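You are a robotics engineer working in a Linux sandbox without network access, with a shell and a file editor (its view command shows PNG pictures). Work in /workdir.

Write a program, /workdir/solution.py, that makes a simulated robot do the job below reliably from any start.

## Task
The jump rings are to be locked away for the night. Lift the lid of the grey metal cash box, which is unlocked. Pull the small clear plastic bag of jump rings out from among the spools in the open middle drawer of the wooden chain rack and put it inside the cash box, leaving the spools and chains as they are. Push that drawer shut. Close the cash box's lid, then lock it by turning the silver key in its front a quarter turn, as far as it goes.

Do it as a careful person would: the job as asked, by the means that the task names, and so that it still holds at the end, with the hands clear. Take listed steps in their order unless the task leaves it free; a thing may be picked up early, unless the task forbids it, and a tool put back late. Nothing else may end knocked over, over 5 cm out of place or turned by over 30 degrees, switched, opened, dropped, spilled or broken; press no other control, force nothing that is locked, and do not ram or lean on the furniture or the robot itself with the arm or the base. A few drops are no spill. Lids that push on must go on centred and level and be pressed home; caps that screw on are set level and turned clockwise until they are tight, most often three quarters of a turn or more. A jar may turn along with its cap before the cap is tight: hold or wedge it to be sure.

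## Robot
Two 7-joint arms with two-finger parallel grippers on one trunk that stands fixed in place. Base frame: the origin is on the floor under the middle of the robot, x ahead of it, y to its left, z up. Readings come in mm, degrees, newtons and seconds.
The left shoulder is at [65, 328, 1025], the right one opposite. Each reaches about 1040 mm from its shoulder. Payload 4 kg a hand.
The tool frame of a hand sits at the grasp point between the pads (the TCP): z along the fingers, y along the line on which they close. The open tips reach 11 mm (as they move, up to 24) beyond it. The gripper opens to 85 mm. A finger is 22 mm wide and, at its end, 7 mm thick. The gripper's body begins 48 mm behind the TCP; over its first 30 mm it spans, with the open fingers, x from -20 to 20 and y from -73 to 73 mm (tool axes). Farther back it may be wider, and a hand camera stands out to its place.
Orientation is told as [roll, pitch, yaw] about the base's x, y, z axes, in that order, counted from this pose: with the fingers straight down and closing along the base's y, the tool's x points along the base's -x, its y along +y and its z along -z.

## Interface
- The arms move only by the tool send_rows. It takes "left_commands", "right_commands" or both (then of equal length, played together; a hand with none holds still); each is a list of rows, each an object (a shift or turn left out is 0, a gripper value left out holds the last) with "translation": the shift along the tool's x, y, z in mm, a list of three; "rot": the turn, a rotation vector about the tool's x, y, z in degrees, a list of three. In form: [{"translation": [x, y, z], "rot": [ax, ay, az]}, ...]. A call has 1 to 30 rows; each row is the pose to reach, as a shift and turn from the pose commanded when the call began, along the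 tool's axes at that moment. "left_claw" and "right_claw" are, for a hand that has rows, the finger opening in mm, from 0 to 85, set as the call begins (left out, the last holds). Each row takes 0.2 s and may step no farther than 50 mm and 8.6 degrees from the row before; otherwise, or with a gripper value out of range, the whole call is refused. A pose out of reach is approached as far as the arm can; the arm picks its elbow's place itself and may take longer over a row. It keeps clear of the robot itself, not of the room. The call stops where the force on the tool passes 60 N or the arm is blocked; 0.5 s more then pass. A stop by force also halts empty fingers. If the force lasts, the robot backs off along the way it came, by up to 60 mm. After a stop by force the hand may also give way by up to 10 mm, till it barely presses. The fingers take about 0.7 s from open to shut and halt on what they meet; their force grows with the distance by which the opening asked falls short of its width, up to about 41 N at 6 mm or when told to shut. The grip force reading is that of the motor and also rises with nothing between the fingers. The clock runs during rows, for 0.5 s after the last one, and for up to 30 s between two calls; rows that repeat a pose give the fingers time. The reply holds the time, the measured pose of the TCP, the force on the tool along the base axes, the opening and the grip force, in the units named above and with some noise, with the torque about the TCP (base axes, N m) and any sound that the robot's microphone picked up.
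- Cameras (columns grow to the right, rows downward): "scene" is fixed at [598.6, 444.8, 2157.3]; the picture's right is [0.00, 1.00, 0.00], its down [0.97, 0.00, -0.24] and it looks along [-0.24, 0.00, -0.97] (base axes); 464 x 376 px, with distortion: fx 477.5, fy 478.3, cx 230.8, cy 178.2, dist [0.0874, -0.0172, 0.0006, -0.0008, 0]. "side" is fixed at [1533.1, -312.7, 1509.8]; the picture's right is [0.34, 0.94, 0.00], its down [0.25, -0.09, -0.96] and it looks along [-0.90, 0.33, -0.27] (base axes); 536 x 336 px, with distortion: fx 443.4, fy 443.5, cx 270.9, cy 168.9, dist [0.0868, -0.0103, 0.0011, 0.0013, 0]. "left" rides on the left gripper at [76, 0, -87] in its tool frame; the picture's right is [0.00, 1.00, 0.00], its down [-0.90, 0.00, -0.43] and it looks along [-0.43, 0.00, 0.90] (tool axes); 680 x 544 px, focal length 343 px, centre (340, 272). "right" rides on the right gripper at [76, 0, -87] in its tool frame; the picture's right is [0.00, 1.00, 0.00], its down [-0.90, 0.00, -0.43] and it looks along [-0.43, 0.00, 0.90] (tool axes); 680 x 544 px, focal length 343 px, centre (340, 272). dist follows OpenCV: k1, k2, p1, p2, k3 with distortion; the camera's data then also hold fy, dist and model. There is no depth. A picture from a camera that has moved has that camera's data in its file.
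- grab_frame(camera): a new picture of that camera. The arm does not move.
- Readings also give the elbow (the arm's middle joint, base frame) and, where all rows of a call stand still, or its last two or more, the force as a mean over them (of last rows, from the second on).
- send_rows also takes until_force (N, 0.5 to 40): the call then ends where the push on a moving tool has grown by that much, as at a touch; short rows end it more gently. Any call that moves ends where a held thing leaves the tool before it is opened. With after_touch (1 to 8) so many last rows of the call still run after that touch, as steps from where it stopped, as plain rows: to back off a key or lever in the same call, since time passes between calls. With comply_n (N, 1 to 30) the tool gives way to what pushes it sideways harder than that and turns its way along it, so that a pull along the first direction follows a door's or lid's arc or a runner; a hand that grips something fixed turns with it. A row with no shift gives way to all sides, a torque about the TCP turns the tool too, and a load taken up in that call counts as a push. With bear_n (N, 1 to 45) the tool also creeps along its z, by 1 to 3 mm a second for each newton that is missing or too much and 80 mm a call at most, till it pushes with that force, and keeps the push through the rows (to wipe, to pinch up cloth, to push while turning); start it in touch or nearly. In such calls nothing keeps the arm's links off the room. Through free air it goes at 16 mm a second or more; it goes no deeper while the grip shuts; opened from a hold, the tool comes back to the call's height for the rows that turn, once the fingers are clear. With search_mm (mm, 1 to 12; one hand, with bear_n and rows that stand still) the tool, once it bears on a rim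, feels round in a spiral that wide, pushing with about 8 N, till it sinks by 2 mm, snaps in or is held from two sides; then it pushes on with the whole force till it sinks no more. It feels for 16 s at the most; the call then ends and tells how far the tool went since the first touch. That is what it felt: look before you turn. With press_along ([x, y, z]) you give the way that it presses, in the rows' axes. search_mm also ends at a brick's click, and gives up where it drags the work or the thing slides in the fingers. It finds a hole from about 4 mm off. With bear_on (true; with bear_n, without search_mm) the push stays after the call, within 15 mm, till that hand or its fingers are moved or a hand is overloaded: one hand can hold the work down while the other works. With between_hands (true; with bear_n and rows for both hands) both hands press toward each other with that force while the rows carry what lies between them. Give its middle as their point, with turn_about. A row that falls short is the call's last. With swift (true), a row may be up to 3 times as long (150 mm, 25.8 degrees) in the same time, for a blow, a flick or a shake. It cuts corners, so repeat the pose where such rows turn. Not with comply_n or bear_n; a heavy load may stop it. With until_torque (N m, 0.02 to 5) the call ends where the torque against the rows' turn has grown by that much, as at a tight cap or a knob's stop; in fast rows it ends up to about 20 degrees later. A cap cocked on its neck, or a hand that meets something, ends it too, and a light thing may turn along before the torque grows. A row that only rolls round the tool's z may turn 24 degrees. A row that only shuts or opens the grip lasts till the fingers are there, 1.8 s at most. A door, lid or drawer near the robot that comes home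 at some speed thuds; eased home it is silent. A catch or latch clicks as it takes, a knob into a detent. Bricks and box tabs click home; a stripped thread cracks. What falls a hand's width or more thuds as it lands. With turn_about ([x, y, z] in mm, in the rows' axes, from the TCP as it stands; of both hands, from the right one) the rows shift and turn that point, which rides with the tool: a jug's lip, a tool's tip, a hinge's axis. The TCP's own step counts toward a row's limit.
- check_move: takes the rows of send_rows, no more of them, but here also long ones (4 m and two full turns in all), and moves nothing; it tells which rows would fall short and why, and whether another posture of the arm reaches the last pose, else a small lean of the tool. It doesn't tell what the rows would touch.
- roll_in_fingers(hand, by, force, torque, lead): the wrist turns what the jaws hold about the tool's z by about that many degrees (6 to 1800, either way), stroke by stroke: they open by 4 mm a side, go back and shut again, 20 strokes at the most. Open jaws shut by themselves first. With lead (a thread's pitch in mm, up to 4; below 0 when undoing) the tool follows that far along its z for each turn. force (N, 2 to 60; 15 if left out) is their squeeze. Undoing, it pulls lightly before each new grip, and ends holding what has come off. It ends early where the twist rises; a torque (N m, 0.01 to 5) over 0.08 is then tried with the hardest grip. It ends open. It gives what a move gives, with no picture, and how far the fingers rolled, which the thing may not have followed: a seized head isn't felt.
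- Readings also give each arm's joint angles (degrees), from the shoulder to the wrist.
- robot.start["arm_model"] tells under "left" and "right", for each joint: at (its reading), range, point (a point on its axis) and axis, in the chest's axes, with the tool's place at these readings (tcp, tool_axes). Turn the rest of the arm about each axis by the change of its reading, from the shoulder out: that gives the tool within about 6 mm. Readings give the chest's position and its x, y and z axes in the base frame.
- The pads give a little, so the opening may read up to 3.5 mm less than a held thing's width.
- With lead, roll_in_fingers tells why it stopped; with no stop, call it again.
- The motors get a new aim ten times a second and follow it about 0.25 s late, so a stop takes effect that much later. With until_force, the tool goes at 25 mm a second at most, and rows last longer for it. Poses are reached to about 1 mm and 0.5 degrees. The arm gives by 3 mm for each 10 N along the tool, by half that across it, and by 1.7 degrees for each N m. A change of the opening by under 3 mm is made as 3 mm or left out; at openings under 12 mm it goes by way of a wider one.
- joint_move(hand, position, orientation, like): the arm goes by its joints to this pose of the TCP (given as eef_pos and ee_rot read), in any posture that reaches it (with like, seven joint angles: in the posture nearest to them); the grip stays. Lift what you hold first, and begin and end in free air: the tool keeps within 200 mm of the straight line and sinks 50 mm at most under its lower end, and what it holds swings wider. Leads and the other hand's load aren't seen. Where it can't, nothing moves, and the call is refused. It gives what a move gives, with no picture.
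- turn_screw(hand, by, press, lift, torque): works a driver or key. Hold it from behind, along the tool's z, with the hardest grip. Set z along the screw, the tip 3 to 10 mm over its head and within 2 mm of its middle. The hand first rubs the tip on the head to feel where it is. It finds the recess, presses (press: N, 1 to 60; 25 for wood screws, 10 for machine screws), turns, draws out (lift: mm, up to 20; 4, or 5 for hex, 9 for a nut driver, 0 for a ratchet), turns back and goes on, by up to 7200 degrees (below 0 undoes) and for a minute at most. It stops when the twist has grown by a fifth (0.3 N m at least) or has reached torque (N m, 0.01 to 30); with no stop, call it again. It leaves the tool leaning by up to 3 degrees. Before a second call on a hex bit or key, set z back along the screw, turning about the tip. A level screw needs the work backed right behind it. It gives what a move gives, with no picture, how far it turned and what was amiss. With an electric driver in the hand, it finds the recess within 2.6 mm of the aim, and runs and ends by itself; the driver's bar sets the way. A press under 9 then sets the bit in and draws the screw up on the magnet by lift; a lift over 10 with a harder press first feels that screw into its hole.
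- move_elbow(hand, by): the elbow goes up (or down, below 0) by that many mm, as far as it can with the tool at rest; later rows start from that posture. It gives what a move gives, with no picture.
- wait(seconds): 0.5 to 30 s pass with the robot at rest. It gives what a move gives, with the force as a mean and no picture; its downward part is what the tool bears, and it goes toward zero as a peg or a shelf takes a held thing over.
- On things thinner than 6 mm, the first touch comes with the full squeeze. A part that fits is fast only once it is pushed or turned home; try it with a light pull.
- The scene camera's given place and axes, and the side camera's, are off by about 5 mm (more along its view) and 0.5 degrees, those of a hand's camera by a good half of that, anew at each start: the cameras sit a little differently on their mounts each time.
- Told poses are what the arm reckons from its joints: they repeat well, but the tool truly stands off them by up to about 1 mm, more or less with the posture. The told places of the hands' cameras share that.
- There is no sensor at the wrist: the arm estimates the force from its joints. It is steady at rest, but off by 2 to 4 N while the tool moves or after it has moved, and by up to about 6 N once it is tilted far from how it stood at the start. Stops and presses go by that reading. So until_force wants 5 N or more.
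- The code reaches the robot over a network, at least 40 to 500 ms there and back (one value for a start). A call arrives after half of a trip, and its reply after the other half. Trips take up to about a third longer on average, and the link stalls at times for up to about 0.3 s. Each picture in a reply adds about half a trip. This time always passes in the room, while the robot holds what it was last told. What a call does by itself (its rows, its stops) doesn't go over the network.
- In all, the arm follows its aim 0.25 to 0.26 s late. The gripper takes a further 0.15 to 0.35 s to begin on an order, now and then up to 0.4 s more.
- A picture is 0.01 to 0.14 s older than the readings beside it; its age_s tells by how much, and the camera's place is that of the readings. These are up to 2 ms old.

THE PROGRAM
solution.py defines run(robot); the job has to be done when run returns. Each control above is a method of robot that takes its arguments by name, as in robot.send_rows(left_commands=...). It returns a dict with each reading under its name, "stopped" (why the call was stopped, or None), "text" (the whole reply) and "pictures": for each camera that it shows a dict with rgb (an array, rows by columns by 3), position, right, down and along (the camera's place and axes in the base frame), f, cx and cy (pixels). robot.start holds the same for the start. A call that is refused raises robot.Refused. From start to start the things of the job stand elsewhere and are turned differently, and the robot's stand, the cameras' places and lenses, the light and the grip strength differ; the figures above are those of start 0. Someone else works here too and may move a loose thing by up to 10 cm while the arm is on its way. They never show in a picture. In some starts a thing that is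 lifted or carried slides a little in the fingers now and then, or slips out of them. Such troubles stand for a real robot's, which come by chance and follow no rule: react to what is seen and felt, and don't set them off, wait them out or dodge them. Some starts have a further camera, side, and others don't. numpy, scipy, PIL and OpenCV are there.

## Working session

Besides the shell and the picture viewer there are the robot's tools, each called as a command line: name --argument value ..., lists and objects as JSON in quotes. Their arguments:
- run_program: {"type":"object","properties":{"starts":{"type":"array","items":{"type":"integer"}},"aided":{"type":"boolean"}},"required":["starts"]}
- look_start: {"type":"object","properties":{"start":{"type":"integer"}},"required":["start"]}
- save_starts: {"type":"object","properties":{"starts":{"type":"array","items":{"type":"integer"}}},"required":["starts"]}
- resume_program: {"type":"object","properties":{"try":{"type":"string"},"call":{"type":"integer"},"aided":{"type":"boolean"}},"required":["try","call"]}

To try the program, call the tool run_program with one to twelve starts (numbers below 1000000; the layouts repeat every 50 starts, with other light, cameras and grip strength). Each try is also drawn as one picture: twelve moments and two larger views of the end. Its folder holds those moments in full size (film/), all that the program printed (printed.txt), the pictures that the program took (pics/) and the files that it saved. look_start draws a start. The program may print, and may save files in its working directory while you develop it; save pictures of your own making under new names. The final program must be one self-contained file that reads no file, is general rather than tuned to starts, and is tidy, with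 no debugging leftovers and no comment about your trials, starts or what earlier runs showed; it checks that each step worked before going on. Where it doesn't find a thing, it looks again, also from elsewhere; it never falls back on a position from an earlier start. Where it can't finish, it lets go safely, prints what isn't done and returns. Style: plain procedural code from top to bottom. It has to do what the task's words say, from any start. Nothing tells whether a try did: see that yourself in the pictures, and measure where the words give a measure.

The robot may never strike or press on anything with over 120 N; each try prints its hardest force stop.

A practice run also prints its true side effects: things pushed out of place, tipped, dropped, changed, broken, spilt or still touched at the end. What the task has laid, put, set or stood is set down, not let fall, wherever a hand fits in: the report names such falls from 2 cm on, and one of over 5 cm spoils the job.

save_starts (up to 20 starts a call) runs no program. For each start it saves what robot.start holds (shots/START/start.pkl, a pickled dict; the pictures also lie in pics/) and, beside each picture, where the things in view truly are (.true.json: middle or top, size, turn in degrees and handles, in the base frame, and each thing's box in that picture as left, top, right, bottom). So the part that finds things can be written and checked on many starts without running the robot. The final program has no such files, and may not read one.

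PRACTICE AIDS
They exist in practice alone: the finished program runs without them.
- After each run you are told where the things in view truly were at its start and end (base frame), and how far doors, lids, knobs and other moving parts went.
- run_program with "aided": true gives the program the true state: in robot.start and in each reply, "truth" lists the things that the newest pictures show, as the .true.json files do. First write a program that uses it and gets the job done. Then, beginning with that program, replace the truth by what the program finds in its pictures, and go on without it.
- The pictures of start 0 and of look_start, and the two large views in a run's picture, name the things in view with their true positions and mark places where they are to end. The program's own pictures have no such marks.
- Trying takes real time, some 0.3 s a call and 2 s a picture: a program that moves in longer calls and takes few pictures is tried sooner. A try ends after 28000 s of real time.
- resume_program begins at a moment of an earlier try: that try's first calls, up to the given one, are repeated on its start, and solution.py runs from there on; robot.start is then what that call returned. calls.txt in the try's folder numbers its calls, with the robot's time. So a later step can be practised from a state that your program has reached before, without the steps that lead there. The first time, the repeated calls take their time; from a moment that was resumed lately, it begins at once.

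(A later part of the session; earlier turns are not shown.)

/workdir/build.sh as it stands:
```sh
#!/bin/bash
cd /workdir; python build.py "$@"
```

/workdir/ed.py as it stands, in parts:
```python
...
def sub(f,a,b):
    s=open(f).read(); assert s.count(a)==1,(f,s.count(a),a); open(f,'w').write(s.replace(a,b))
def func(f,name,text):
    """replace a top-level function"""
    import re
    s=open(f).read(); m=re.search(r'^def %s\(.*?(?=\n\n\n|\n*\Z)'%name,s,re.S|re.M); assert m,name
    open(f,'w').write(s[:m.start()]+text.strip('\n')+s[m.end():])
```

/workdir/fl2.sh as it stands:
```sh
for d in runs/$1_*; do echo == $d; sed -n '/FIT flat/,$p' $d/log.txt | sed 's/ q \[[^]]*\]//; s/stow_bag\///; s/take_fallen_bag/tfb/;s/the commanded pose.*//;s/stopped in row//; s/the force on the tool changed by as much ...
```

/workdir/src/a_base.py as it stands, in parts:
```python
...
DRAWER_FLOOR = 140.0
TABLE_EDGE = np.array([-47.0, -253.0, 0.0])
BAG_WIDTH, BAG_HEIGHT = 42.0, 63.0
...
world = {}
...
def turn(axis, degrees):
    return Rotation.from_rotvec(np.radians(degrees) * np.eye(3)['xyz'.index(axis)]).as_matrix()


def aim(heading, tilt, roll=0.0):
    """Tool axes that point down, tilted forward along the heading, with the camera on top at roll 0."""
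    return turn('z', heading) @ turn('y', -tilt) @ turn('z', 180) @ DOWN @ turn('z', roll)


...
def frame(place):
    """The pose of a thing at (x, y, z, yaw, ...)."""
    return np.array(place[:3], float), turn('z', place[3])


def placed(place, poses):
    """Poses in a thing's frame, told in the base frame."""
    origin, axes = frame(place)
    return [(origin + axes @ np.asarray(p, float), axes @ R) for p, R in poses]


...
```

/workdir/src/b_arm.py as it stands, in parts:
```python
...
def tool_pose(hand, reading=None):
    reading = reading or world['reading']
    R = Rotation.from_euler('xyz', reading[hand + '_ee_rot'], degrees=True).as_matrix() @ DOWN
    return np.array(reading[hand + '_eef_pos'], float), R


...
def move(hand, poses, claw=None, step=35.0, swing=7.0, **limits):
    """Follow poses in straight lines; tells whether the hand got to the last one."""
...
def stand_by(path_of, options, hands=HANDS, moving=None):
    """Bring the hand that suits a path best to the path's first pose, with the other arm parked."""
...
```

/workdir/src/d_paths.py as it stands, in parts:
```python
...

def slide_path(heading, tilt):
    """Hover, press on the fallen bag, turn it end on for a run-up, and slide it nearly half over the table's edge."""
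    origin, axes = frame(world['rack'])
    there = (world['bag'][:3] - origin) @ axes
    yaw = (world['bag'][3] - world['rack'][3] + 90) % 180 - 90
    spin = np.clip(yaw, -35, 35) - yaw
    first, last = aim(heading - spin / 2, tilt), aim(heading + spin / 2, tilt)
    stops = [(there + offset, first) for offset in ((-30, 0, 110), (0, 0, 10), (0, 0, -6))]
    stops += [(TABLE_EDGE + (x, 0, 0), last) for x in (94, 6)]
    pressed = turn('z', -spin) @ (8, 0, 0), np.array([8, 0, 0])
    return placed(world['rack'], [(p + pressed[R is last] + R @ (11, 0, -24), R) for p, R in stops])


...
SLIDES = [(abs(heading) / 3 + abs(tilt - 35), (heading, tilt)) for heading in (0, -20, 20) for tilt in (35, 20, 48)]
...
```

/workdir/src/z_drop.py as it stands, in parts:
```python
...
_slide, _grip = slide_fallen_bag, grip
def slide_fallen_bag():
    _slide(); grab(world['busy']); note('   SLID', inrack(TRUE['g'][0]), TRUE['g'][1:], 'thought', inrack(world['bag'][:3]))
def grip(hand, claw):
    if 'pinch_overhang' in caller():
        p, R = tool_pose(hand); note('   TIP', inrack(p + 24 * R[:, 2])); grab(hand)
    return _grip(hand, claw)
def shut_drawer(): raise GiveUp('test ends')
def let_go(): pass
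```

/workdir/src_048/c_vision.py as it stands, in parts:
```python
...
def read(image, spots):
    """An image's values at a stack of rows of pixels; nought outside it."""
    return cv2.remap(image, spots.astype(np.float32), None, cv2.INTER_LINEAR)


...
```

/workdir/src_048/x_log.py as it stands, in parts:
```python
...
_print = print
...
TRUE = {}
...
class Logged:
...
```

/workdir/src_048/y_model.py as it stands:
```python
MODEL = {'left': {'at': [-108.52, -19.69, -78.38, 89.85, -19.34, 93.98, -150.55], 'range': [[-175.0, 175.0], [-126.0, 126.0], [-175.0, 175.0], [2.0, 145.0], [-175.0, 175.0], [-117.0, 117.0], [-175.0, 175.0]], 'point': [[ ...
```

```bash
cd /workdir && bash fl2.sh 054 "LOOK\| [js] [lr] t\|spot_fallen" 30; grep -h " s [lr] " runs/054_start207/log.txt | grep -v "touch\|as was asked" | grep "\['" | cut -c1-220; sed -n '/FIT flat/,$p' runs/054_start242/log.txt | grep " s [lr] " | head -14 | cut -c1-70
```

```text
== runs/054_start207
   FIT flat [  30. -249.    0.] -87 q 0.71 err [-2.7  2.2 -0.3] 1.7 true [  29. -250.    0.]
PLAN tfb/slide_fallen_bag/slide_fallen_bag/stand_by left (20, 35) [ -6.  -0. -39. 112.  25.  39. -43.]
   SLID [  29.2 -250.     0. ] (2.0, 90, [940.0, 941.0]) thought [  31.2 -247.1   -0.3]
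   FIT flat [  30. -249.    0.] -86 q 0.68 err [-2.7  2.2 -0.3] 2.2 true [  29.2 -250.     0. ]
PLAN tfb/slide_fallen_bag/slide_fallen_bag/stand_by left (20, 35) [ -6.  -0. -39. 112.  25.  39. -43.]
   SLID [  29.2 -250.     0. ] (2.0, 90, [940.0, 941.0]) thought [  31.2 -247.1   -0.3]
   FIT flat [  29. -249.    0.] -87 q 0.74 err [-2.8  1.2 -0.3] 1.1 true [  29.2 -250.     0. ]
PLAN tfb/slide_fallen_bag/slide_fallen_bag/stand_by left (20, 35) [ -6.  -0. -38. 112.  24.  39. -42.]
   SLID [  29.3 -250.     0. ] (2.0, 90, [940.0, 941.0]) thought [  30.3 -247.1   -0.3]
   FIT flat [  29. -249.    0.] -87 q 0.68 err [-2.8  1.2 -0.3] 1.4 true [  29.3 -250.     0. ]
PLAN tfb/slide_fallen_bag/slide_fallen_bag/stand_by left (20, 35) [ -6.  -0. -39. 112.  24.  39. -42.]
   SLID [  29.5 -250.     0. ] (2.0, 90, [940.0, 941.0]) thought [  30.5 -247.1   -0.3]
   FIT flat [  29. -249.    0.] -87 q 0.73 err [-2.8  1.2 -0.3] 1.2 true [  29.5 -250.     0. ]
PLAN tfb/slide_fallen_bag/slide_fallen_bag/stand_by left (20, 35) [ -6.  -0. -38. 112.  24.  39. -42.]
   SLID [  28.9 -250.     0. ] (2.0, 90, [940.0, 941.0]) thought [  29.9 -247.1   -0.3]
   FIT flat [  29. -249.    0.] -87 q 0.72 err [-2.8  1.2 -0.3] 1.6 true [  28.9 -250.     0. ]
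PLAN tfb/slide_fallen_bag/slide_fallen_bag/stand_by left (20, 35) [ -6.  -0. -39. 112.  24.  39. -42.]
   SLID [  29. -250.    0.] (2.0, 90, [940.0, 941.0]) thought [  30.  -247.1   -0.3]
   FIT flat [  29. -249.    0.] -87 q 0.69 err [-2.8  1.2 -0.3] 1.4 true [  29. -250.    0.]
PLAN tfb/slide_fallen_bag/slide_fallen_bag/stand_by left (20, 35) [ -6.  -0. -38. 112.  24.  39. -42.]
   SLID [  28.5 -250.     0. ] (2.0, 90, [940.0, 941.0]) thought [  29.5 -247.1   -0.3]
   FIT flat [  29. -249.    0.] -87 q 0.66 err [-2.8  1.2 -0.3] 1.3 true [  28.5 -250.     0. ]
PLAN tfb/slide_fallen_bag/slide_fallen_bag/stand_by left (20, 35) [ -6.  -0. -38. 112.  24.  39. -42.]
   SLID [  29.5 -250.     0. ] (2.0, 90, [940.0, 941.0]) thought [  30.5 -247.1   -0.3]
   FIT flat [  30. -249.    0.] -87 q 0.73 err [-2.7  2.2 -0.3] 1.9 true [  29.5 -250.     0. ]
END cpu 65 {'box': array([460. , -12. , 940. ,   8.3, 105. ,  90. ]), 'rack': array([470.5, 409. , 940. ,  -0. , 122.5]), 'bag': array([500., 159., 941.,   2.]), 'g': ([5
== runs/054_start212
== runs/054_start237
   FIT flat [  43. -297.    0.] 118 q 0.71 err [ 1.7 -0.2 -0.1] 1.1 true [  40. -297.    0.]
PLAN tfb/slide_fallen_bag/slide_fallen_bag/stand_by left (20, 35) [ 38.  21.  -3.  85.  33.  53. -62.]
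   SLID [-181. -441. -940.] (-104.0, 90, [0.0, 1.0]) thought [ -43.2 -249.4   -0. ]
   FIT flat [ -10. -348.    0.] 90 q 0.22 err [  94.1 -167.7  939.9] -75.9 true [-181. -441. -940.]
   FIT flat [  -8. -346.    0.] 90 q 0.22 err [  96.7 -169.4  939.9] -76.1 true [-181. -441. -940.]
PLAN tfb/stand_by right (0, 90) [ 69.  46. -16. 107. -76. -95. -60.]
REFUSED joint_move it found no way there; nothing moved
   TIP [ -47.9 -250.9    1.6]
   TIP [ -48.  -251.     0.3]
   FIT flat [ -40. -361.    0.] 115 q 0.14 err [  15.6 -159.1  939.9] -50.9 true [-181. -441. -940.]
   FIT flat [ 163. -239.    0.] -3 q 0.13 err [331.1 218.5 939.9] 11.5 true [-181. -441. -940.]
PLAN tfb/stand_by right (0, 90) [ 69.  46. -16. 107. -76. -95. -60.]
   TIP [ -49.6 -251.2    2. ]
   TIP [ -49.5 -251.2    2.1]
   FIT flat [  -9. -349.    0.] 90 q 0.19 err [  93.4 -168.5  939.9] -76.0 true [-181. -441. -940.]
   FIT flat [ -10. -341.    0.] 97 q 0.20 err [  80.2 -178.6  939.9] -69.0 true [-181. -441. -940.]
PLAN tfb/stand_by right (0, 90) [ 69.  46. -16. 107. -76. -95. -60.]
   TIP [ -48.  -251.4    1.7]
   TIP [ -48.  -251.9    0.2]
   FIT flat [  -9. -347.    0.] 90 q 0.17 err [  94.6 -169.   939.9] -75.7 true [-181. -441. -940.]
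   FIT flat [ 136. -249.    0.] -52 q 0.15 err [ 40.1 366.2 939.9] -38.0 true [-181. -441. -940.]
PLAN tfb/stand_by right (0, 90) [ 69.  46. -16. 107. -76. -95. -60.]
   TIP [ -48.1 -251.2    0.9]
   TIP [ -47.9 -251.2   -0.3]
   FIT flat [  -9. -349.    0.] 90 q 0.18 err [  93.4 -168.5  939.9] -75.9 true [-181. -441. -940.]
   FIT flat [  99. -239.    0.] -1 q 0.16 err [271.4 210.2 939.9] 12.6 true [-181. -441. -940.]
PLAN tfb/stand_by right (0, 90) [ 69.  46. -16. 107. -76. -95. -60.]
   TIP [ -49.1 -251.4    1.2]
   TIP [ -49.1 -251.4    1.3]
   FIT flat [ -12. -343.    0.] 98 q 0.19 err [  76.2 -177.4  939.9] -68.2 true [-181. -441. -940.]
== runs/054_start242
   FIT flat [  60. -332.    0.] 118 q 0.55 err [ 0.2 -0.7 -0.6] 0.2 true [  56. -332.    0.]
PLAN tfb/slide_fallen_bag/slide_fallen_bag/stand_by left (0, 35) [ 41.  35.   1.  62.  19.  52. -35.]
   SLID [  -8. -194.    0.] (27.0, 90, [940.0, 941.0]) thought [ -40.9 -247.1   -0.8]
   FIT flat [  -9. -482.    0.] -94 q 0.34 err [286.8  17.6  -0.6] -31.5 true [  -8. -194.    0.]
   FIT flat [  26. -245.    0.] -56 q 0.20 err [59.1 -1.9 -0.6] 6.3 true [  -8. -194.    0.]
PLAN tfb/stand_by left (0, -90) [ 69.  39.   2. 126. -69. -83. -76.]
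   TIP [ -49.2 -251.8    0.4]
   TIP [ -49.2 -251.8    0.6]
   FIT flat [  -9. -483.    0.] -94 q 0.32 err [287.9  16.3  -0.6] -31.2 true [  -8. -194.    0.]
   FIT flat [  41. -236.    0.] -20 q 0.24 err [ 57.4 -22.9  -0.6] 42.6 true [  -8. -194.    0.]
PLAN tfb/stand_by left (0, -90) [ 69.  39.   2. 126. -69. -83. -76.]
   TIP [ -48.7 -252.1    0.3]
   TIP [ -48.6 -252.     0.5]
   FIT flat [  -8. -479.    0.] -94 q 0.29 err [283.8  17.3  -0.6] -31.3 true [  -8. -194.    0.]
   FIT flat [  40. -237.    0.] -20 q 0.22 err [ 56.8 -24.4  -0.6] 42.9 true [  -8. -194.    0.]
PLAN tfb/stand_by left (0, -90) [ 69.  39.   2. 126. -69. -83. -76.]
   TIP [ -49.1 -251.9    1.1]
   TIP [ -49.1 -252.1    1.3]
   FIT flat [  -8. -482.    0.] -92 q 0.32 err [287.2   7.5  -0.6] -29.3 true [  -8. -194.    0.]
   FIT flat [  32. -234.    0.] -20 q 0.21 err [ 48.2 -24.3  -0.6] 42.8 true [  -8. -194.    0.]
PLAN tfb/stand_by left (0, -90) [ 69.  39.   2. 126. -69. -83. -76.]
   TIP [ -48.7 -253.1    1.9]
   TIP [ -48.8 -252.6    1.6]
   FIT flat [  -8. -478.    0.] -94 q 0.33 err [282.8  16.5  -0.6] -31.1 true [  -8. -194.    0.]
   FIT flat [  40. -237.    0.] -24 q 0.21 err [ 58.4 -20.1  -0.6] 38.5 true [  -8. -194.    0.]
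PLAN tfb/stand_by left (0, -90) [ 69.  39.   2. 126. -69. -83. -76.]
   TIP [ -47.9 -252.3    1.2]
   TIP [ -47.8 -252.5   -0.2]
   FIT flat [  -8. -479.    0.] -92 q 0.32 err [284.2   7.5  -0.6] -29.3 true [  -8. -194.    0.]
   FIT flat [  25. -245.    0.] -56 q 0.19 err [58.5 -2.8 -0.6] 6.3 true [  -8. -194.    0.]
 54 s l t153 [679.6 -75.4 975.3] F [-1.3 -0.6 -0.6] w 14.0 q [ 40  42 
 55 s l t156 [680.2 -75.6 966.6] F [-2.1  0.1  1. ] w 14.0 q [ 40  42 
 56 s l t159 [668.6   1.4 966.2] F [-0.2 -3.8  6.2] w 14.4 q [ 49  42 
 57 s l t160 [583.4  10.2 966.4] F [ 5.1 -1.4  6.1] w 13.6 q [ 60  34 
 58 s l t163 [ 553.     1.4 1073.9] F [ 0.  -0.5  0. ] w 14.0 q [ 62  
 67 s l t181 [535.1   6.8 941.1] F [-0.5 -0.3 -0.2] w 24.0 q [ 66  57 
 68 s l t183 [549.    6.9 941. ] F [-3.1 -0.3  0.3] w 24.0 q [ 64  57 
 69 s l t184 [547.8   7.2 940.4] F [-0.9 -0.1 -1.1] w 24.0 q [ 64  57 
 71 s l t186 [547.8   7.2 940.6] F [-1.  -0.3 -0.9] w 0.0 q [ 64  57  
 73 s l t187 [547.8   7.3 940.6] F [-1.  -0.1 -0.8] w 24.0 q [ 64  57 
 74 s l t189 [ 496.8    6.7 1051. ] F [-0.3 -1.2 -0.3] w 24.0 q [ 70  
 82 s l t212 [535.    6.6 940.6] F [-1.8 -2.1 -0.2] w 24.0 q [ 66  57 
 83 s l t215 [549.    7.3 940.6] F [-0.8 -1.3  1.4] w 24.0 q [ 65  57 
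 84 s l t216 [548.3   6.9 940.3] F [ 0.2 -1.9  1.5] w 24.0 q [ 65  57 
```

```bash
cd /workdir && sed -n '/FIT flat/,$p' runs/054_start207/log.txt | grep " s [lr] " | head -3 | cut -c1-200; cat > src/z_test.py <<'E'

def run(robot):
    robot = Logged(robot)
    world.update(robot=robot, reading=robot.start, model=MODEL, mount={'left': np.zeros(3)})
    hand = 'left'; o = np.array([621., 259, 940]); rng = np.random.default_rng(1)
    def at(x, y, z, h=0): R = aim(h, 35); return (o + (x, y, z) + 11 * R[:, 0] - 24 * R[:, 2], R)
    def bag():
        TRUE.pop('g', 0)
        for cam in ('left', 'scene', 'right'):
            robot.grab_frame(camera=cam)
            if 'g' in TRUE: return np.r_[(TRUE['g'][0] - o)[:2], (TRUE['g'][1] + 180) % 180 - 90]
    def drag(b, N, step, off, go=True):
        spin = np.clip(-b[2], -45, 45) + rng.uniform(-4, 4); h = -spin / 2
        x, y = b[:2] + (turn('z', -spin) @ (off, 0, 0))[:2]
        move(hand, [at(x, y, 14, h), at(x, y, 6, h)], 14); move(hand, [at(x, y, -6, h)], step=1.5, until_force=6)
        p, R = tool_pose(hand); z = p[2] - at(0, 0, 0)[0][2]; kw = dict(bear_n=N, press_along=(-R[2]).tolist())
        move(hand, [(p, R)] * 3 + [at(max(x, 20), -275, z, h), at(47 + off, -275, z, -h)], step=8, swing=3, **kw)
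        p, R = tool_pose(hand)
        if go: move(hand, [(p - (87, 0, 0), R)], step=step, bear_n=N, press_along=(-R[2]).tolist())
        p, Q = tool_pose(hand); move(hand, [(p + (0, 0, 14), Q)], step=5); b = bag(); _print(N, step, off, b); return b
    b = np.array([-14, -265., -89])
    b = drag(b, 5, 45, 8, False); b = drag(b, 5, 45, 8, False)
    for N in (5, 3, 5, 3, 5, 3, 5, 3, 5, 3, 5, 3, 5, 3, 5, 3):
        b = drag(b, N, 45, 18)
E
./build.sh src/x_log.py src/y_model.py src/z_test.py | grep -v unused
```

```text
 58 s l t147 [ 477.6  154.3 1059.7] F [-0.5 -2.5 -0.4] w 13.9 q [ 27   1  -6 114  27  37 -46] ["stopped in row 1 (left hand): the force on the tool changed by as much as was asked; the commanded pose 
 59 s l t150 [ 448.1  158.8 1169.6] F [ 0.5  0.5 -1.9] w 13.9 q [ 28  -7  -7 100  19  57 -36] 
 66 s l t162 [ 477.   154.5 1063. ] F [ 0.5 -1.4 -1.8] w 13.5 q [ 28   1  -6 113  27  38 -46] ["stopped in row 1 (left hand): the force on the tool changed by as much as was asked; the commanded pose 
```

resume_program --try "050_start242" --call 57 --aided true

```text
start 242: the program ran to its end; ended at 330 s after 106 calls; force stops 0; side effects: none; picture: runs/055_start242/film.png
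truly, at the start (base frame, mm): cash box lid middle [722.0, -330.0, 1016.0], turned to -0.0 degrees (shut 0.0, open 105.0); small bag of jump rings middle [660.0, 300.0, 1111.0], turned 31.0 degrees; middle chain drawer middle [621.0, 259.0, 1106.0], slid to 125.0 (shut 0.0, open 125.0); cash box key middle [632.0, -327.0, 969.0], turned to 90.0 degrees (shut 0.0, open 90.0); gold ring chain middle [580.0, 354.0, 1125.0]; gold figaro chain middle [580.0, 273.0, 1125.0]; left looped gold chain middle [582.0, 318.0, 1062.0]; green bead chain middle [579.0, 155.0, 1123.0]; gold cable chain spool middle [646.0, 341.0, 1102.0], turned -90.0 degrees; gold rolo chain spool middle [645.0, 307.0, 1102.0], turned -90.0 degrees; gold ring chain spool middle [650.0, 373.0, 1102.0], turned -90.0 degrees; green enamel chain spool middle [646.0, 271.0, 1102.0], turned -90.0 degrees; gold bar chain spool middle [644.0, 410.0, 1102.0], turned -90.0 degrees; red enamel chain spool middle [646.0, 202.0, 1109.0], turned -90.0 degrees; gold wheat chain spool middle [678.0, 325.0, 1102.0], turned -90.0 degrees; short empty spool middle [677.0, 357.0, 1093.0], turned -90.0 degrees
truly, at the end (base frame, mm): cash box lid middle [855.0, -327.0, 1075.0], turned to 105.0 degrees (shut 0.0, open 105.0); small bag of jump rings middle [612.0, -20.0, 940.0], turned 78.0 degrees; cash box top [731.0, -329.0, 943.0], turned -89.0 degrees; middle chain drawer middle [621.0, 259.0, 1106.0], slid to 125.0 (shut 0.0, open 125.0); cash box key middle [633.0, -327.0, 969.0], turned to 90.0 degrees (shut 0.0, open 90.0); antique gold rope chain middle [683.0, 96.0, 997.0]; garnet bead chain middle [579.0, 96.0, 1124.0]; garnet bead chain spool middle [645.0, 129.0, 1102.0], turned -90.0 degrees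; pink bead chain spool middle [680.0, 147.0, 1102.0], turned -90.0 degrees; green bead chain middle [579.0, 155.0, 1123.0]; rose gold cable chain spool middle [749.0, 163.0, 976.0], turned -90.0 degrees; blue enamel chain middle [579.0, 175.0, 1124.0]; tagged empty spool middle [678.0, 182.0, 1102.0], turned -90.0 degrees; red enamel chain spool middle [646.0, 202.0, 1109.0], turned -90.0 degrees; red enamel chain middle [580.0, 195.0, 1125.0]; rainbow enamel chain middle [580.0, 215.0, 1127.0]
truly, parts that move: cash box lid turns from 0 (shut) to 105 (open) degrees: -0 at the start, -0 to 105 on the way, 105 at the end; middle chain drawer slides from 0 (shut) to 125 (open) mm: 125 at the start, 125 to 125 on the way, 125 at the end; cash box key turns from 0 (shut) to 90 (open) degrees: 90 at the start, 90 to 90 on the way, 90 at the end
5 45 8 [  46. -274.  -54.]
5 45 8 [  46. -270.  -41.]
5 45 18 [ -34. -269.  -25.]
3 45 18 [ -30. -275.    0.]
5 45 18 [ -33. -274.    1.]
3 45 18 [  -7. -275.   -7.]
5 45 18 [  -3. -278.    2.]
3 45 18 [ -26. -276.    2.]
5 45 18 [ -34. -274.    4.]
3 45 18 [ -29. -274.   -3.]
5 45 18 [ -34. -278.    4.]
3 45 18 [  -4. -277.   -1.]
5 45 18 [ -27. -275.   -3.]
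3 45 18 [  -3. -278.    1.]
5 45 18 [ -28. -276.   -1.]
3 45 18 [ -27. -274.   -7.]
5 45 18 [ -33. -273.   -7.]
3 45 18 [  -9. -279.  -12.]
```

```bash
cd /workdir && cat > _e.py <<'E'
exec(open('ed.py').read())
sub(A,"np.array([-47.0, -253.0, 0.0])","np.array([-47.0, -260.0, 0.0])")
func(D,'slide_path','''
def fallen_bag():
    """Where the lying bag's middle is in the rack's frame, and how far it is from lying end on to the table's edge."""
    origin, axes = frame(world['rack'])
    return (world['bag'][:3] - origin) @ axes, (world['bag'][3] - world['rack'][3] + 90) % 180 - 90


def slide_path(heading, tilt):
    """Hover, press on the bag's far end, turn it for a run-up, slide it nearly half over the edge, and draw back."""
    middle, askew = fallen_bag()
    spin = np.clip(-askew, -45, 45)
    first, last = aim(heading - spin / 2, tilt), aim(heading + spin / 2, tilt)
    end = middle + turn('z', askew) @ (17, 0, 0)
    stops = [(np.minimum(end + (-30, 0, 110), (200, -295, 110)), first), (end + (0, 0, 10), first),
             (end - (0, 0, 6), first), (TABLE_EDGE + (110, 0, 0), last), (TABLE_EDGE + (22, 0, 0), last),
             (TABLE_EDGE + (0, -35, 110), last)]
    return placed(world['rack'], [(tip + R @ (11, 0, -24), R) for tip, R in stops])
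''')
func(E,'slide_fallen_bag','''
def slide_fallen_bag():
    """Turn the bag under the finger tips or, once it lies end on, slide it briskly across the trim of the table."""
    hand, option = stand_by(slide_path, SLIDES)
    path = slide_path(*option)
    if move(hand, path[1:2], 14, until_force=10):
        move(hand, path[2:3], step=1.5, until_force=6)
        p, R = tool_pose(hand)
        run_up, edge = [(np.r_[q[:2], p[2]], Q) for q, Q in path[3:5]]
        move(hand, [(p, R)] * 3 + [run_up], step=10, swing=3, bear_n=8, press_along=(-R[2]).tolist())
        if abs(fallen_bag()[1]) < 20:
            move(hand, [run_up] * 5 + [edge], step=46, bear_n=5, press_along=(-edge[1][2]).tolist())
        q, Q = tool_pose(hand)
        spin = Rotation.from_matrix(Q @ R.T)
        world['bag'] = np.r_[q + spin.apply(world['bag'][:3] - p), world['bag'][3] + spin.as_rotvec(degrees=True)[2]]
    p, R = tool_pose(hand)
    move(hand, [(p + (0, 0, 12), R), path[-1]], step=15)
''')
sub(E,"""    origin, axes = frame(world['rack'])
    for _ in range(8):
        if (world['bag'][:3] - origin) @ axes[:, 0] > TABLE_EDGE[0] + 20:
""","""    for _ in range(10):
        if fallen_bag()[0][0] > TABLE_EDGE[0] + 23:
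""")
E
python _e.py; sed -i 's/, (hand,))\n//' src/z_drop.py; ./build.sh src/x_log.py src/z_drop.py | grep -v unused
```

```text
(no output)
```

run_program --starts '[237,242,207,249]' --aided true

```text
start 237: the program ran to its end; ended at 378 s after 139 calls; force stops 0; side effects: none; picture: runs/056_start237/film.png
truly, at the start (base frame, mm): cash box lid middle [658.0, -146.0, 1016.0], turned to -0.0 degrees (shut 0.0, open 105.0); small bag of jump rings middle [610.0, 400.0, 1111.0], turned 31.0 degrees; middle chain drawer middle [571.0, 359.0, 1106.0], slid to 125.0 (shut 0.0, open 125.0); cash box key middle [570.0, -165.0, 969.0], turned to 90.0 degrees (shut 0.0, open 90.0); gold rolo chain middle [529.0, 393.0, 1124.0]; blue enamel chain middle [529.0, 275.0, 1124.0]; green bead chain middle [529.0, 255.0, 1123.0]; gold wheat chain middle [530.0, 415.0, 1127.0]; right looped gold chain middle [532.0, 294.0, 1064.0]; left looped gold chain middle [532.0, 418.0, 1062.0]; fine gold chain middle [529.0, 494.0, 1124.0]; green enamel chain spool middle [596.0, 371.0, 1102.0], turned -90.0 degrees; red enamel chain spool middle [596.0, 302.0, 1109.0], turned -90.0 degrees; gold rolo chain spool middle [595.0, 407.0, 1102.0], turned -90.0 degrees; garnet bead chain spool middle [595.0, 229.0, 1102.0], turned -90.0 degrees; gold cable chain spool middle [596.0, 441.0, 1102.0], turned -90.0 degrees
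truly, at the end (base frame, mm): cash box lid middle [785.0, -108.0, 1075.0], turned to 105.0 degrees (shut 0.0, open 105.0); small bag of jump rings middle [670.0, -101.0, 943.0], turned 158.0 degrees; cash box top [665.0, -142.0, 943.0], turned -74.0 degrees; middle chain drawer middle [571.0, 359.0, 1106.0], slid to 125.0 (shut 0.0, open 125.0); cash box key middle [571.0, -166.0, 969.0], turned to 90.0 degrees (shut 0.0, open 90.0)
truly, parts that move: cash box lid turns from 0 (shut) to 105 (open) degrees: -0 at the start, -0 to 105 on the way, 105 at the end; middle chain drawer slides from 0 (shut) to 125 (open) mm: 125 at the start, 125 to 125 on the way, 125 at the end; cash box key turns from 0 (shut) to 90 (open) degrees: 90 at the start, 90 to 90 on the way, 90 at the end; welder power key slides from 0 (shut) to 2 (open) mm: -0 at the start, -0 to -0 on the way, -0 at the end; top chain drawer slides from 0 (shut) to 125 (open) mm: 0 at the start, 0 to 0 on the way, 0 at the end; bottom chain drawer slides from 0 (shut) to 125 (open) mm: 0 at the start, 0 to 0 on the way, 0 at the end
Not done: shut the drawer, close the lid, lock the box (test ends).

start 242: the program ran to its end; ended at 352 s after 136 calls; force stops 0; side effects: none; picture: runs/056_start242/film.png
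truly, at the start (base frame, mm): cash box lid middle [722.0, -330.0, 1016.0], turned to -0.0 degrees (shut 0.0, open 105.0); small bag of jump rings middle [660.0, 300.0, 1111.0], turned 31.0 degrees; middle chain drawer middle [621.0, 259.0, 1106.0], slid to 125.0 (shut 0.0, open 125.0); cash box key middle [632.0, -327.0, 969.0], turned to 90.0 degrees (shut 0.0, open 90.0); gold ring chain middle [580.0, 354.0, 1125.0]; gold figaro chain middle [580.0, 273.0, 1125.0]; left looped gold chain middle [582.0, 318.0, 1062.0]; green bead chain middle [579.0, 155.0, 1123.0]; gold cable chain spool middle [646.0, 341.0, 1102.0], turned -90.0 degrees; gold rolo chain spool middle [645.0, 307.0, 1102.0], turned -90.0 degrees; gold ring chain spool middle [650.0, 373.0, 1102.0], turned -90.0 degrees; green enamel chain spool middle [646.0, 271.0, 1102.0], turned -90.0 degrees; gold bar chain spool middle [644.0, 410.0, 1102.0], turned -90.0 degrees; red enamel chain spool middle [646.0, 202.0, 1109.0], turned -90.0 degrees; gold wheat chain spool middle [678.0, 325.0, 1102.0], turned -90.0 degrees; short empty spool middle [677.0, 357.0, 1093.0], turned -90.0 degrees
truly, at the end (base frame, mm): cash box lid middle [855.0, -327.0, 1075.0], turned to 105.0 degrees (shut 0.0, open 105.0); small bag of jump rings middle [617.0, 9.0, 940.0], turned 91.0 degrees; cash box top [731.0, -329.0, 943.0], turned -89.0 degrees; middle chain drawer middle [621.0, 259.0, 1106.0], slid to 125.0 (shut 0.0, open 125.0); cash box key middle [633.0, -328.0, 969.0], turned to 90.0 degrees (shut 0.0, open 90.0)
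truly, parts that move: cash box lid turns from 0 (shut) to 105 (open) degrees: -0 at the start, -0 to 105 on the way, 105 at the end; middle chain drawer slides from 0 (shut) to 125 (open) mm: 125 at the start, 125 to 125 on the way, 125 at the end; cash box key turns from 0 (shut) to 90 (open) degrees: 90 at the start, 90 to 90 on the way, 90 at the end; welder power key slides from 0 (shut) to 2 (open) mm: -0 at the start, -0 to -0 on the way, -0 at the end; weld energy dial turns from 0 (shut) to 90 (open) degrees: 0 at the start, 0 to 0 on the way, 0 at the end; top chain drawer slides from 0 (shut) to 125 (open) mm: 0 at the start, 0 to 0 on the way, 0 at the end; bottom chain drawer slides from 0 (shut) to 125 (open) mm: 0 at the start, 0 to 0 on the way, 0 at the end
Not done: put the bag in it, shut the drawer, close the lid, lock the box (the fallen bag does not come off the table).

start 207: the program ran to its end; ended at 281 s after 117 calls; force stops 0; side effects: none; picture: runs/056_start207/film.png
truly, at the start (base frame, mm): cash box lid middle [541.0, -1.0, 1016.0], turned to -0.0 degrees (shut 0.0, open 105.0); small bag of jump rings middle [510.0, 450.0, 1111.0], turned 31.0 degrees; middle chain drawer middle [471.0, 409.0, 1106.0], slid to 125.0 (shut 0.0, open 125.0); cash box key middle [451.0, -9.0, 969.0], turned to 90.0 degrees (shut 0.0, open 90.0); blue enamel chain middle [429.0, 325.0, 1124.0]; red enamel chain middle [430.0, 345.0, 1125.0]; green bead chain middle [429.0, 305.0, 1123.0]; rainbow enamel chain middle [430.0, 365.0, 1127.0]; pink bead chain middle [429.0, 286.0, 1124.0]; gold paperclip chain middle [430.0, 385.0, 1127.0]; turquoise bead chain middle [430.0, 267.0, 1125.0]; green enamel chain middle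 [430.0, 404.0, 1126.0]; right looped gold chain middle [432.0, 344.0, 1064.0]; gold rolo chain middle [429.0, 443.0, 1124.0]; red enamel chain spool middle [496.0, 352.0, 1109.0], turned -90.0 degrees; garnet bead chain spool middle [495.0, 279.0, 1102.0], turned -90.0 degrees
truly, at the end (base frame, mm): cash box lid middle [673.0, 16.0, 1075.0], turned to 105.0 degrees (shut 0.0, open 105.0); small bag of jump rings middle [532.0, 159.0, 940.0], turned 32.0 degrees; cash box top [550.0, 1.0, 943.0], turned -82.0 degrees; middle chain drawer middle [471.0, 409.0, 1106.0], slid to 125.0 (shut 0.0, open 125.0); cash box key middle [453.0, -8.0, 969.0], turned to 90.0 degrees (shut 0.0, open 90.0); green bead chain middle [429.0, 305.0, 1123.0]; gold wheat chain middle [430.0, 465.0, 1127.0]; rose gold oval chain middle [590.0, 308.0, 1249.0]; pearl chain middle [589.0, 327.0, 1247.0]; chunky paperclip chain middle [590.0, 347.0, 1248.0]; long oval chain middle [589.0, 369.0, 1245.0]; rose gold heart chain middle [590.0, 268.0, 1251.0]; gold disc chain middle [590.0, 388.0, 1248.0]; large gold paperclip chain middle [590.0, 249.0, 1248.0]; gold heart chain middle [589.0, 406.0, 1244.0]; gold twist chain middle [589.0, 427.0, 1246.0]
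truly, parts that move: cash box lid turns from 0 (shut) to 105 (open) degrees: -0 at the start, -0 to 105 on the way, 105 at the end; middle chain drawer slides from 0 (shut) to 125 (open) mm: 125 at the start, 125 to 125 on the way, 125 at the end; cash box key turns from 0 (shut) to 90 (open) degrees: 90 at the start, 90 to 90 on the way, 90 at the end; top chain drawer slides from 0 (shut) to 125 (open) mm: 0 at the start, 0 to 0 on the way, 0 at the end
Not done: put the bag in it, shut the drawer, close the lid, lock the box (the fallen bag does not come off the table).

start 249: the program ran to its end; ended at 316 s after 124 calls; force stops 0; side effects: none; picture: runs/056_start249/film.png
truly, at the start (base frame, mm): cash box lid middle [696.0, -178.0, 1016.0], turned to -0.0 degrees (shut 0.0, open 105.0); small bag of jump rings middle [610.0, 350.0, 1111.0], turned 31.0 degrees; middle chain drawer middle [571.0, 309.0, 1106.0], slid to 125.0 (shut 0.0, open 125.0); cash box key middle [607.0, -195.0, 969.0], turned to 90.0 degrees (shut 0.0, open 90.0); gold rolo chain middle [529.0, 343.0, 1124.0]; gold figaro chain middle [530.0, 323.0, 1125.0]; gold wheat chain middle [530.0, 365.0, 1127.0]; green enamel chain middle [530.0, 304.0, 1126.0]; gold paperclip chain middle [530.0, 285.0, 1127.0]; gold ring chain middle [530.0, 404.0, 1125.0]; rainbow enamel chain middle [530.0, 265.0, 1127.0]; left looped gold chain middle [532.0, 368.0, 1062.0]; gold bar chain middle [529.0, 423.0, 1124.0]; red enamel chain middle [530.0, 245.0, 1125.0]; right looped gold chain middle [532.0, 244.0, 1064.0]; gold rolo chain spool middle [595.0, 357.0, 1102.0], turned -90.0 degrees
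truly, at the end (base frame, mm): cash box lid middle [824.0, -145.0, 1075.0], turned to 105.0 degrees (shut 0.0, open 105.0); small bag of jump rings middle [676.0, 54.0, 940.0], turned 30.0 degrees; cash box top [703.0, -174.0, 943.0], turned -76.0 degrees; middle chain drawer middle [571.0, 309.0, 1106.0], slid to 125.0 (shut 0.0, open 125.0); cash box key middle [608.0, -195.0, 969.0], turned to 90.0 degrees (shut 0.0, open 90.0)
truly, parts that move: cash box lid turns from 0 (shut) to 105 (open) degrees: -0 at the start, -0 to 105 on the way, 105 at the end; middle chain drawer slides from 0 (shut) to 125 (open) mm: 125 at the start, 125 to 125 on the way, 125 at the end; cash box key turns from 0 (shut) to 90 (open) degrees: 90 at the start, 90 to 90 on the way, 90 at the end; welder power key slides from 0 (shut) to 2 (open) mm: -0 at the start, -0 to -0 on the way, -0 at the end; top chain drawer slides from 0 (shut) to 125 (open) mm: 0 at the start, 0 to 0 on the way, 0 at the end
Not done: put the bag in it, shut the drawer, close the lid, lock the box (the fallen bag does not come off the table).
```

```bash
cd /workdir && for d in runs/056_*; do echo == $d; sed -n '/FIT flat/,$p' $d/log.txt | grep "FIT flat\|SLID\|TIP\|REFUS\|PLAN.*slide" | sed 's/err \[[^]]*\] *[-0-9.]*//; s/ 90, \[940.0, 941.0\])//; s/PLAN.*stand_by/PLAN/' | cut -c1-100 | head -16; done; for s in 207 249; do sed -n '/FIT flat/,$p' runs/056_start$s/log.txt | grep " s [lr] " | sed -n 5,8p | cut -c1-130; done
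```

```text
== runs/056_start207
   FIT flat [  62. -250.    0.] -57 q 0.68  true [  61. -250.    0.]
PLAN left (20, 35) [-12.  14. -59. 103.  47.  51. -67.]
   SLID [  61. -250.    0.] (32.0, thought [  63.  -247.9   -0.5]
   FIT flat [  62. -250.    0.] -58 q 0.76  true [  61. -250.    0.]
PLAN left (20, 35) [-12.  14. -60. 103.  47.  51. -67.]
   SLID [  61. -250.    0.] (32.0, thought [  63.  -247.9   -0.5]
   FIT flat [  63. -250.    0.] -58 q 0.78  true [  61. -250.    0.]
PLAN left (20, 35) [-12.  14. -59. 103.  47.  51. -67.]
   SLID [  61. -250.    0.] (32.0, thought [  64.  -247.8   -0.5]
   FIT flat [  62. -251.    0.] -57 q 0.75  true [  61. -250.    0.]
PLAN left (20, 35) [-12.  14. -59. 103.  47.  51. -67.]
   SLID [  61. -250.    0.] (32.0, thought [  63.  -248.9   -0.5]
   FIT flat [  63. -251.    0.] -58 q 0.72  true [  61. -250.    0.]
PLAN left (20, 35) [-12.  14. -59. 103.  47.  51. -67.]
   SLID [  61. -250.    0.] (32.0, thought [  64.  -248.8   -0.5]
   FIT flat [  62. -250.    0.] -58 q 0.80  true [  61. -250.    0.]
== runs/056_start237
   FIT flat [  26. -323.    0.] -83 q 0.65  true [  23. -323.    0.]
PLAN left (0, 35) [ 34.  16.  -1.  93.  13.  38. -21.]
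   SLID [  49. -257.    0.] (46.0, thought [  45.1 -249.5   -0.6]
   FIT flat [  52. -258.    0.] -44 q 0.73  true [  49. -257.    0.]
PLAN left (20, 35) [  5.  27. -47.  86.  52.  57. -65.]
   SLID [  41. -251.    0.] (57.0, thought [  41.6 -258.    -0.6]
   FIT flat [  44. -252.    0.] -34 q 0.74  true [  41. -251.    0.]
PLAN left (20, 35) [ 24.  22. -20.  86.  40.  53. -62.]
   SLID [  41. -253.    0.] (62.0, thought [  42.9 -258.8   -0.7]
   FIT flat [  44. -254.    0.] -28 q 0.66  true [  41. -253.    0.]
PLAN left (20, 35) [ 38.  21.  -1.  85.  31.  52. -60.]
   SLID [  42. -253.    0.] (68.0, thought [  43.1 -257.8   -0.8]
   FIT flat [  45. -253.    0.] -22 q 0.61  true [  42. -253.    0.]
PLAN left (20, 35) [ 38.  23.  -2.  83.  33.  54. -64.]
   SLID [  41. -254.    0.] (72.0, thought [  42.4 -256.8   -1. ]
   FIT flat [  44. -254.    0.] -18 q 0.64  true [  41. -254.    0.]
== runs/056_start242
   FIT flat [  53. -357.    0.] -90 q 0.50  true [  50. -357.    0.]
PLAN left (0, 35) [ 42.  35.   1.  61.  14.  50. -25.]
   SLID [  14. -251.    0.] (41.0, thought [  44.4 -255.1   -1. ]
   FIT flat [  17. -251.    0.] -49 q 0.61  true [  14. -251.    0.]
PLAN left (20, 35) [ 45.  30.   2.  72.  26.  54. -51.]
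   SLID [  39. -254.    0.] (58.0, thought [  41.7 -259.2   -0.7]
   FIT flat [  43. -253.    0.] -32 q 0.56  true [  39. -254.    0.]
PLAN left (20, 35) [ 45.  35.   3.  63.  26.  60. -55.]
   SLID [  39. -254.    0.] (61.0, thought [  42.2 -259.6   -0.7]
   FIT flat [  43. -254.    0.] -29 q 0.52  true [  39. -254.    0.]
PLAN left (20, 35) [ 45.  35.   3.  62.  27.  61. -57.]
   SLID [  39. -254.    0.] (63.0, thought [  42.3 -260.    -0.7]
   FIT flat [  43. -254.    0.] -28 q 0.48  true [  39. -254.    0.]
PLAN left (20, 35) [ 45.  36.   3.  61.  27.  62. -57.]
   SLID [  39. -253.    0.] (64.0, thought [  40.6 -258.8   -0.7]
   FIT flat [  43. -253.    0.] -26 q 0.48  true [  39. -253.    0.]
== runs/056_start249
   FIT flat [  37. -257.    0.] 120 q 0.51  true [  37. -256.    0.]
PLAN left (20, 35) [ 28.  24. -20.  83.  39.  54. -61.]
   SLID [ 105. -255.    0.] (30.0, thought [  46.6 -256.4    0.8]
   FIT flat [ -12. -392.    0.] 22 q -0.13  true [ 105. -255.    0.]
   FIT flat [ 106. -256.    0.] 120 q 0.62  true [ 105. -255.    0.]
PLAN left (20, 35) [ 37.  29.   2.  72.  23.  51. -44.]
   SLID [ 105. -255.    0.] (30.0, thought [ 106.1 -253.1    1. ]
   FIT flat [ 105. -256.    0.] 119 q 0.57  true [ 105. -255.    0.]
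PLAN left (20, 35) [ 38.  29.   2.  72.  23.  51. -44.]
   SLID [ 105. -255.    0.] (30.0, thought [ 105.1 -253.1    1. ]
   FIT flat [ 105. -256.    0.] 120 q 0.57  true [ 105. -255.    0.]
PLAN left (20, 35) [ 38.  29.   2.  72.  23.  51. -44.]
   SLID [ 105. -255.    0.] (30.0, thought [ 105.1 -253.1    1. ]
   FIT flat [ 105. -256.    0.] 121 q 0.66  true [ 105. -255.    0.]
PLAN left (20, 35) [ 38.  29.   2.  72.  23.  51. -44.]
   SLID [ 105. -255.    0.] (30.0, thought [ 105.1 -253.1    1. ]
 69 s l t169 [ 526.7  132.6 1019.4] F [-0.6 -0.1 -0.8] w 13.9 q [ -6  17 -50 110  55  41 -73] ["stopped in row 3 (left hand): the 
 70 s l t171 [ 421.6  112.7 1075.7] F [ 0.9 -0.2  0.2] w 13.9 q [  25   20  -42   92   46   88 -118] 
 75 s l t183 [ 524.7  132.2 1019.3] F [-0.3  0.3  0.8] w 13.9 q [ -7  17 -50 110  54  42 -73] ["stopped in row 3 (left hand): the 
 76 s l t185 [ 421.8  113.1 1075.9] F [ 0.8 -0.4 -0.4] w 13.9 q [  24   20  -43   92   46   88 -118] 
 66 s l t176 [675.4  35.  993. ] F [ 0.7 -1.9 -2.4] w 13.6 q [ 36  34   5  79  23  38 -46] ["stopped in row 4 (left hand): the for
 67 s l t180 [ 520.6   15.9 1078.1] F [ 1.8  2.  -1. ] w 14.0 q [ 64  34  21  65  24  82 -92] 
 72 s l t192 [674.   34.8 995.7] F [ 3.1 -1.8 -1.9] w 13.6 q [ 35  34   2  79  26  39 -48] ["stopped in row 4 (left hand): the for
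 73 s l t195 [ 520.6   15.2 1078.1] F [ 0.8  2.1 -1.4] w 14.0 q [ 61  34  17  64  26  84 -93] 
```

```bash
cd /workdir && cat > src/z_test.py <<'E'

def run(robot):
    robot = Logged(robot)
    world.update(robot=robot, reading=robot.start, model=MODEL, mount={'left': np.zeros(3)})
    hand = 'left'; o = np.array([621., 259, 940]); rng = np.random.default_rng(1)
    roll = 90 if aim(0, 25, 90)[1, 0] < 0 else -90; _print('roll', roll)
    def at(x, y, z, h=0): R = aim(h, 25, roll); return (o + (x, y, z) + R @ (0, 7 * np.sign(R[2, 1]), -24), R)
    def bag():
        for cam in ('left', 'scene', 'right'):
            TRUE.pop('g', 0); robot.grab_frame(camera=cam)
            if 'g' in TRUE: return np.r_[(TRUE['g'][0] - o)[:2], (TRUE['g'][1] + 180) % 180 - 90]
    def drag(b, spin, N, go):
        h = -spin / 2
        x, y = b[:2] + (turn('z', b[2]) @ (17, 0, 0))[:2]
        move(hand, [at(x, y, 20, h), at(x, y, 6, h)], 0); move(hand, [at(x, y, -6, h)], step=1.5, until_force=6)
        p, R = tool_pose(hand); z = p[2] - at(0, 0, 0)[0][2]
        move(hand, [(p, R)] * 3 + [at(u, -275, z, k) for u, k in zip((40, 90, 40, 90, 65), np.linspace(h, -h, 5))], step=15, swing=4, bear_n=N, press_along=(-R[2]).tolist())
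        p, R = tool_pose(hand)
        if go: move(hand, [(p, R)] * 4 + [(p - (90, 0, 0), R)], step=46, bear_n=5, press_along=(-R[2]).tolist())
        p, Q = tool_pose(hand); move(hand, [(p + (0, 0, 14), Q), (p + (-30, 0, 50), Q)], step=10); c = bag(); _print(N, round(spin), go, c, 'turned', (c[2] - b[2] + 90) % 180 - 90); return c
    b = np.array([-14, -265., -89])
    move(hand, [at(-40, -290, 110)])
    for spin, N in ((45, 6), (45, 6), (-45, 10), (45, 10), (-30, 4), (30, 4)): b = drag(b, spin, N, False)
    for k in range(8): b = drag(b, np.clip(-b[2], -45, 45), 6, abs(b[2]) < 30)
E
./build.sh src/x_log.py src/y_model.py src/z_test.py | grep -v unused
```

```text
(no output)
```

resume_program --try "050_start242" --call 57 --aided true

```text
start 242: the program ran to its end; ended at 333 s after 79 calls; force stops 0; side effects: none; picture: runs/057_start242/film.png
truly, at the start (base frame, mm): cash box lid middle [722.0, -330.0, 1016.0], turned to -0.0 degrees (shut 0.0, open 105.0); small bag of jump rings middle [660.0, 300.0, 1111.0], turned 31.0 degrees; middle chain drawer middle [621.0, 259.0, 1106.0], slid to 125.0 (shut 0.0, open 125.0); cash box key middle [632.0, -327.0, 969.0], turned to 90.0 degrees (shut 0.0, open 90.0); gold ring chain middle [580.0, 354.0, 1125.0]; gold figaro chain middle [580.0, 273.0, 1125.0]; left looped gold chain middle [582.0, 318.0, 1062.0]; green bead chain middle [579.0, 155.0, 1123.0]; gold cable chain spool middle [646.0, 341.0, 1102.0], turned -90.0 degrees; gold rolo chain spool middle [645.0, 307.0, 1102.0], turned -90.0 degrees; gold ring chain spool middle [650.0, 373.0, 1102.0], turned -90.0 degrees; green enamel chain spool middle [646.0, 271.0, 1102.0], turned -90.0 degrees; gold bar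 chain spool middle [644.0, 410.0, 1102.0], turned -90.0 degrees; red enamel chain spool middle [646.0, 202.0, 1109.0], turned -90.0 degrees; gold wheat chain spool middle [678.0, 325.0, 1102.0], turned -90.0 degrees; short empty spool middle [677.0, 357.0, 1093.0], turned -90.0 degrees
truly, at the end (base frame, mm): cash box lid middle [855.0, -327.0, 1075.0], turned to 105.0 degrees (shut 0.0, open 105.0); small bag of jump rings middle [617.0, -19.0, 940.0], turned 88.0 degrees; cash box top [731.0, -329.0, 943.0], turned -89.0 degrees; middle chain drawer middle [621.0, 259.0, 1106.0], slid to 125.0 (shut 0.0, open 125.0); cash box key middle [633.0, -327.0, 969.0], turned to 90.0 degrees (shut 0.0, open 90.0); garnet bead chain spool middle [645.0, 129.0, 1102.0], turned -90.0 degrees; pink bead chain spool middle [680.0, 147.0, 1102.0], turned -90.0 degrees; tagged empty spool middle [678.0, 182.0, 1102.0], turned -90.0 degrees; red enamel chain spool middle [646.0, 202.0, 1109.0], turned -90.0 degrees; rose gold cable chain spool middle [749.0, 163.0, 976.0], turned -90.0 degrees; empty spool middle [678.0, 216.0, 1102.0], turned -90.0 degrees; looped rose gold chain middle [749.0, 116.0, 1172.0]; gold paperclip chain spool middle [679.0, 254.0, 1102.0], turned -90.0 degrees; gold figaro chain middle [580.0, 273.0, 1125.0]; green enamel chain spool middle [646.0, 271.0, 1102.0], turned -90.0 degrees; bottom chain drawer middle [717.0, 259.0, 982.0], slid to 0.0 (shut 0.0, open 125.0)
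truly, parts that move: cash box lid turns from 0 (shut) to 105 (open) degrees: -0 at the start, -0 to 105 on the way, 105 at the end; middle chain drawer slides from 0 (shut) to 125 (open) mm: 125 at the start, 125 to 125 on the way, 125 at the end; cash box key turns from 0 (shut) to 90 (open) degrees: 90 at the start, 90 to 90 on the way, 90 at the end; bottom chain drawer slides from 0 (shut) to 125 (open) mm: 0 at the start, 0 to 0 on the way, 0 at the end
roll 90
6 45 False [  57. -266.  -49.] turned 40.0
6 45 False [  51. -273.   -8.] turned 41.0
10 -45 False [  56. -263.  -53.] turned -45.0
10 45 False [  49. -270.   -9.] turned 44.0
4 -30 False [  52. -266.  -36.] turned -27.0
4 30 False [  48. -273.  -10.] turned 26.0
6 10 True [  -6. -277.   -7.] turned 3.0
6 7 True [  -5. -279.   -4.] turned 3.0
6 4 True [ -30. -276.   -3.] turned 1.0
6 3 True [ -30. -274.   -3.] turned 0.0
6 3 True [  -4. -278.    0.] turned 3.0
6 0 True [  -7. -278.   -9.] turned -9.0
6 9 True [ -30. -277.    1.] turned 10.0
6 -1 True [  -4. -278.   -2.] turned -3.0
```

```bash
cd /workdir && cat > src/z_test.py <<'E'

def run(robot):
    robot = Logged(robot)
    world.update(robot=robot, reading=robot.start, model=MODEL, mount={'left': np.zeros(3)})
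    hand = 'left'; o = np.array([621., 259, 940]); rng = np.random.default_rng(1)
    def at(x, y, z, h=0): R = aim(h, 25, 90); return (o + (x, y, z) + R @ (0, 7 * np.sign(R[2, 1]), -24), R)
    def bag():
        for cam in ('left', 'scene', 'right'):
            TRUE.pop('g', 0); robot.grab_frame(camera=cam)
            if 'g' in TRUE: return np.r_[(TRUE['g'][0] - o)[:2], (TRUE['g'][1] + 180) % 180 - 90]
    def drag(b, spin, N, go):
        h = -spin / 2
        x, y = b[:2] + (turn('z', b[2]) @ (17, 0, 0))[:2]
        move(hand, [at(x, y, 20, h), at(x, y, 6, h)], 0); move(hand, [at(x, y, -6, h)], step=1.5, until_force=6)
        p, R = tool_pose(hand); z = p[2] - at(0, 0, 0)[0][2]
        way = (40, 90, 40, 90, 74) if abs(spin) > 12 else (40, 74)
        move(hand, [(p, R)] * 3 + [at(u, -275, z, k) for u, k in zip(way, np.linspace(h, -h, len(way)))], step=15, swing=4, bear_n=8, press_along=(-R[2]).tolist())
        p, R = tool_pose(hand); F = 0
        if go == 'bear': move(hand, [(p, R)] * 4 + [(p - (98, 0, 0), R)], step=49.5, bear_n=N, press_along=(-R[2]).tolist())
        if go == 'swift':
            F = world['reading']['left_contact_force'][2]
            move(hand, [(p - (98, 0, 0), R)] * 2, step=140, swift=True)
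        G = world['reading']['left_contact_force'][2]
        p, Q = tool_pose(hand); move(hand, [(p + (0, 0, 14), Q), (p + (-30, 0, 50), Q)], step=10); c = bag(); _print(N, go, c, F, G); return c
    b = np.array([-14, -265., -89])
    move(hand, [at(-40, -290, 110)])
    for spin in (45, 45): b = drag(b, spin, 8, False)
    for N, go in [(9, 'bear')] * 7 + [(14, 'bear')] * 5 + [(8, 'swift')] * 8: b = drag(b, np.clip(-b[2], -45, 45), N, go)
E
./build.sh src/x_log.py src/y_model.py src/z_test.py | grep -v unused
```

```text
(no output)
```

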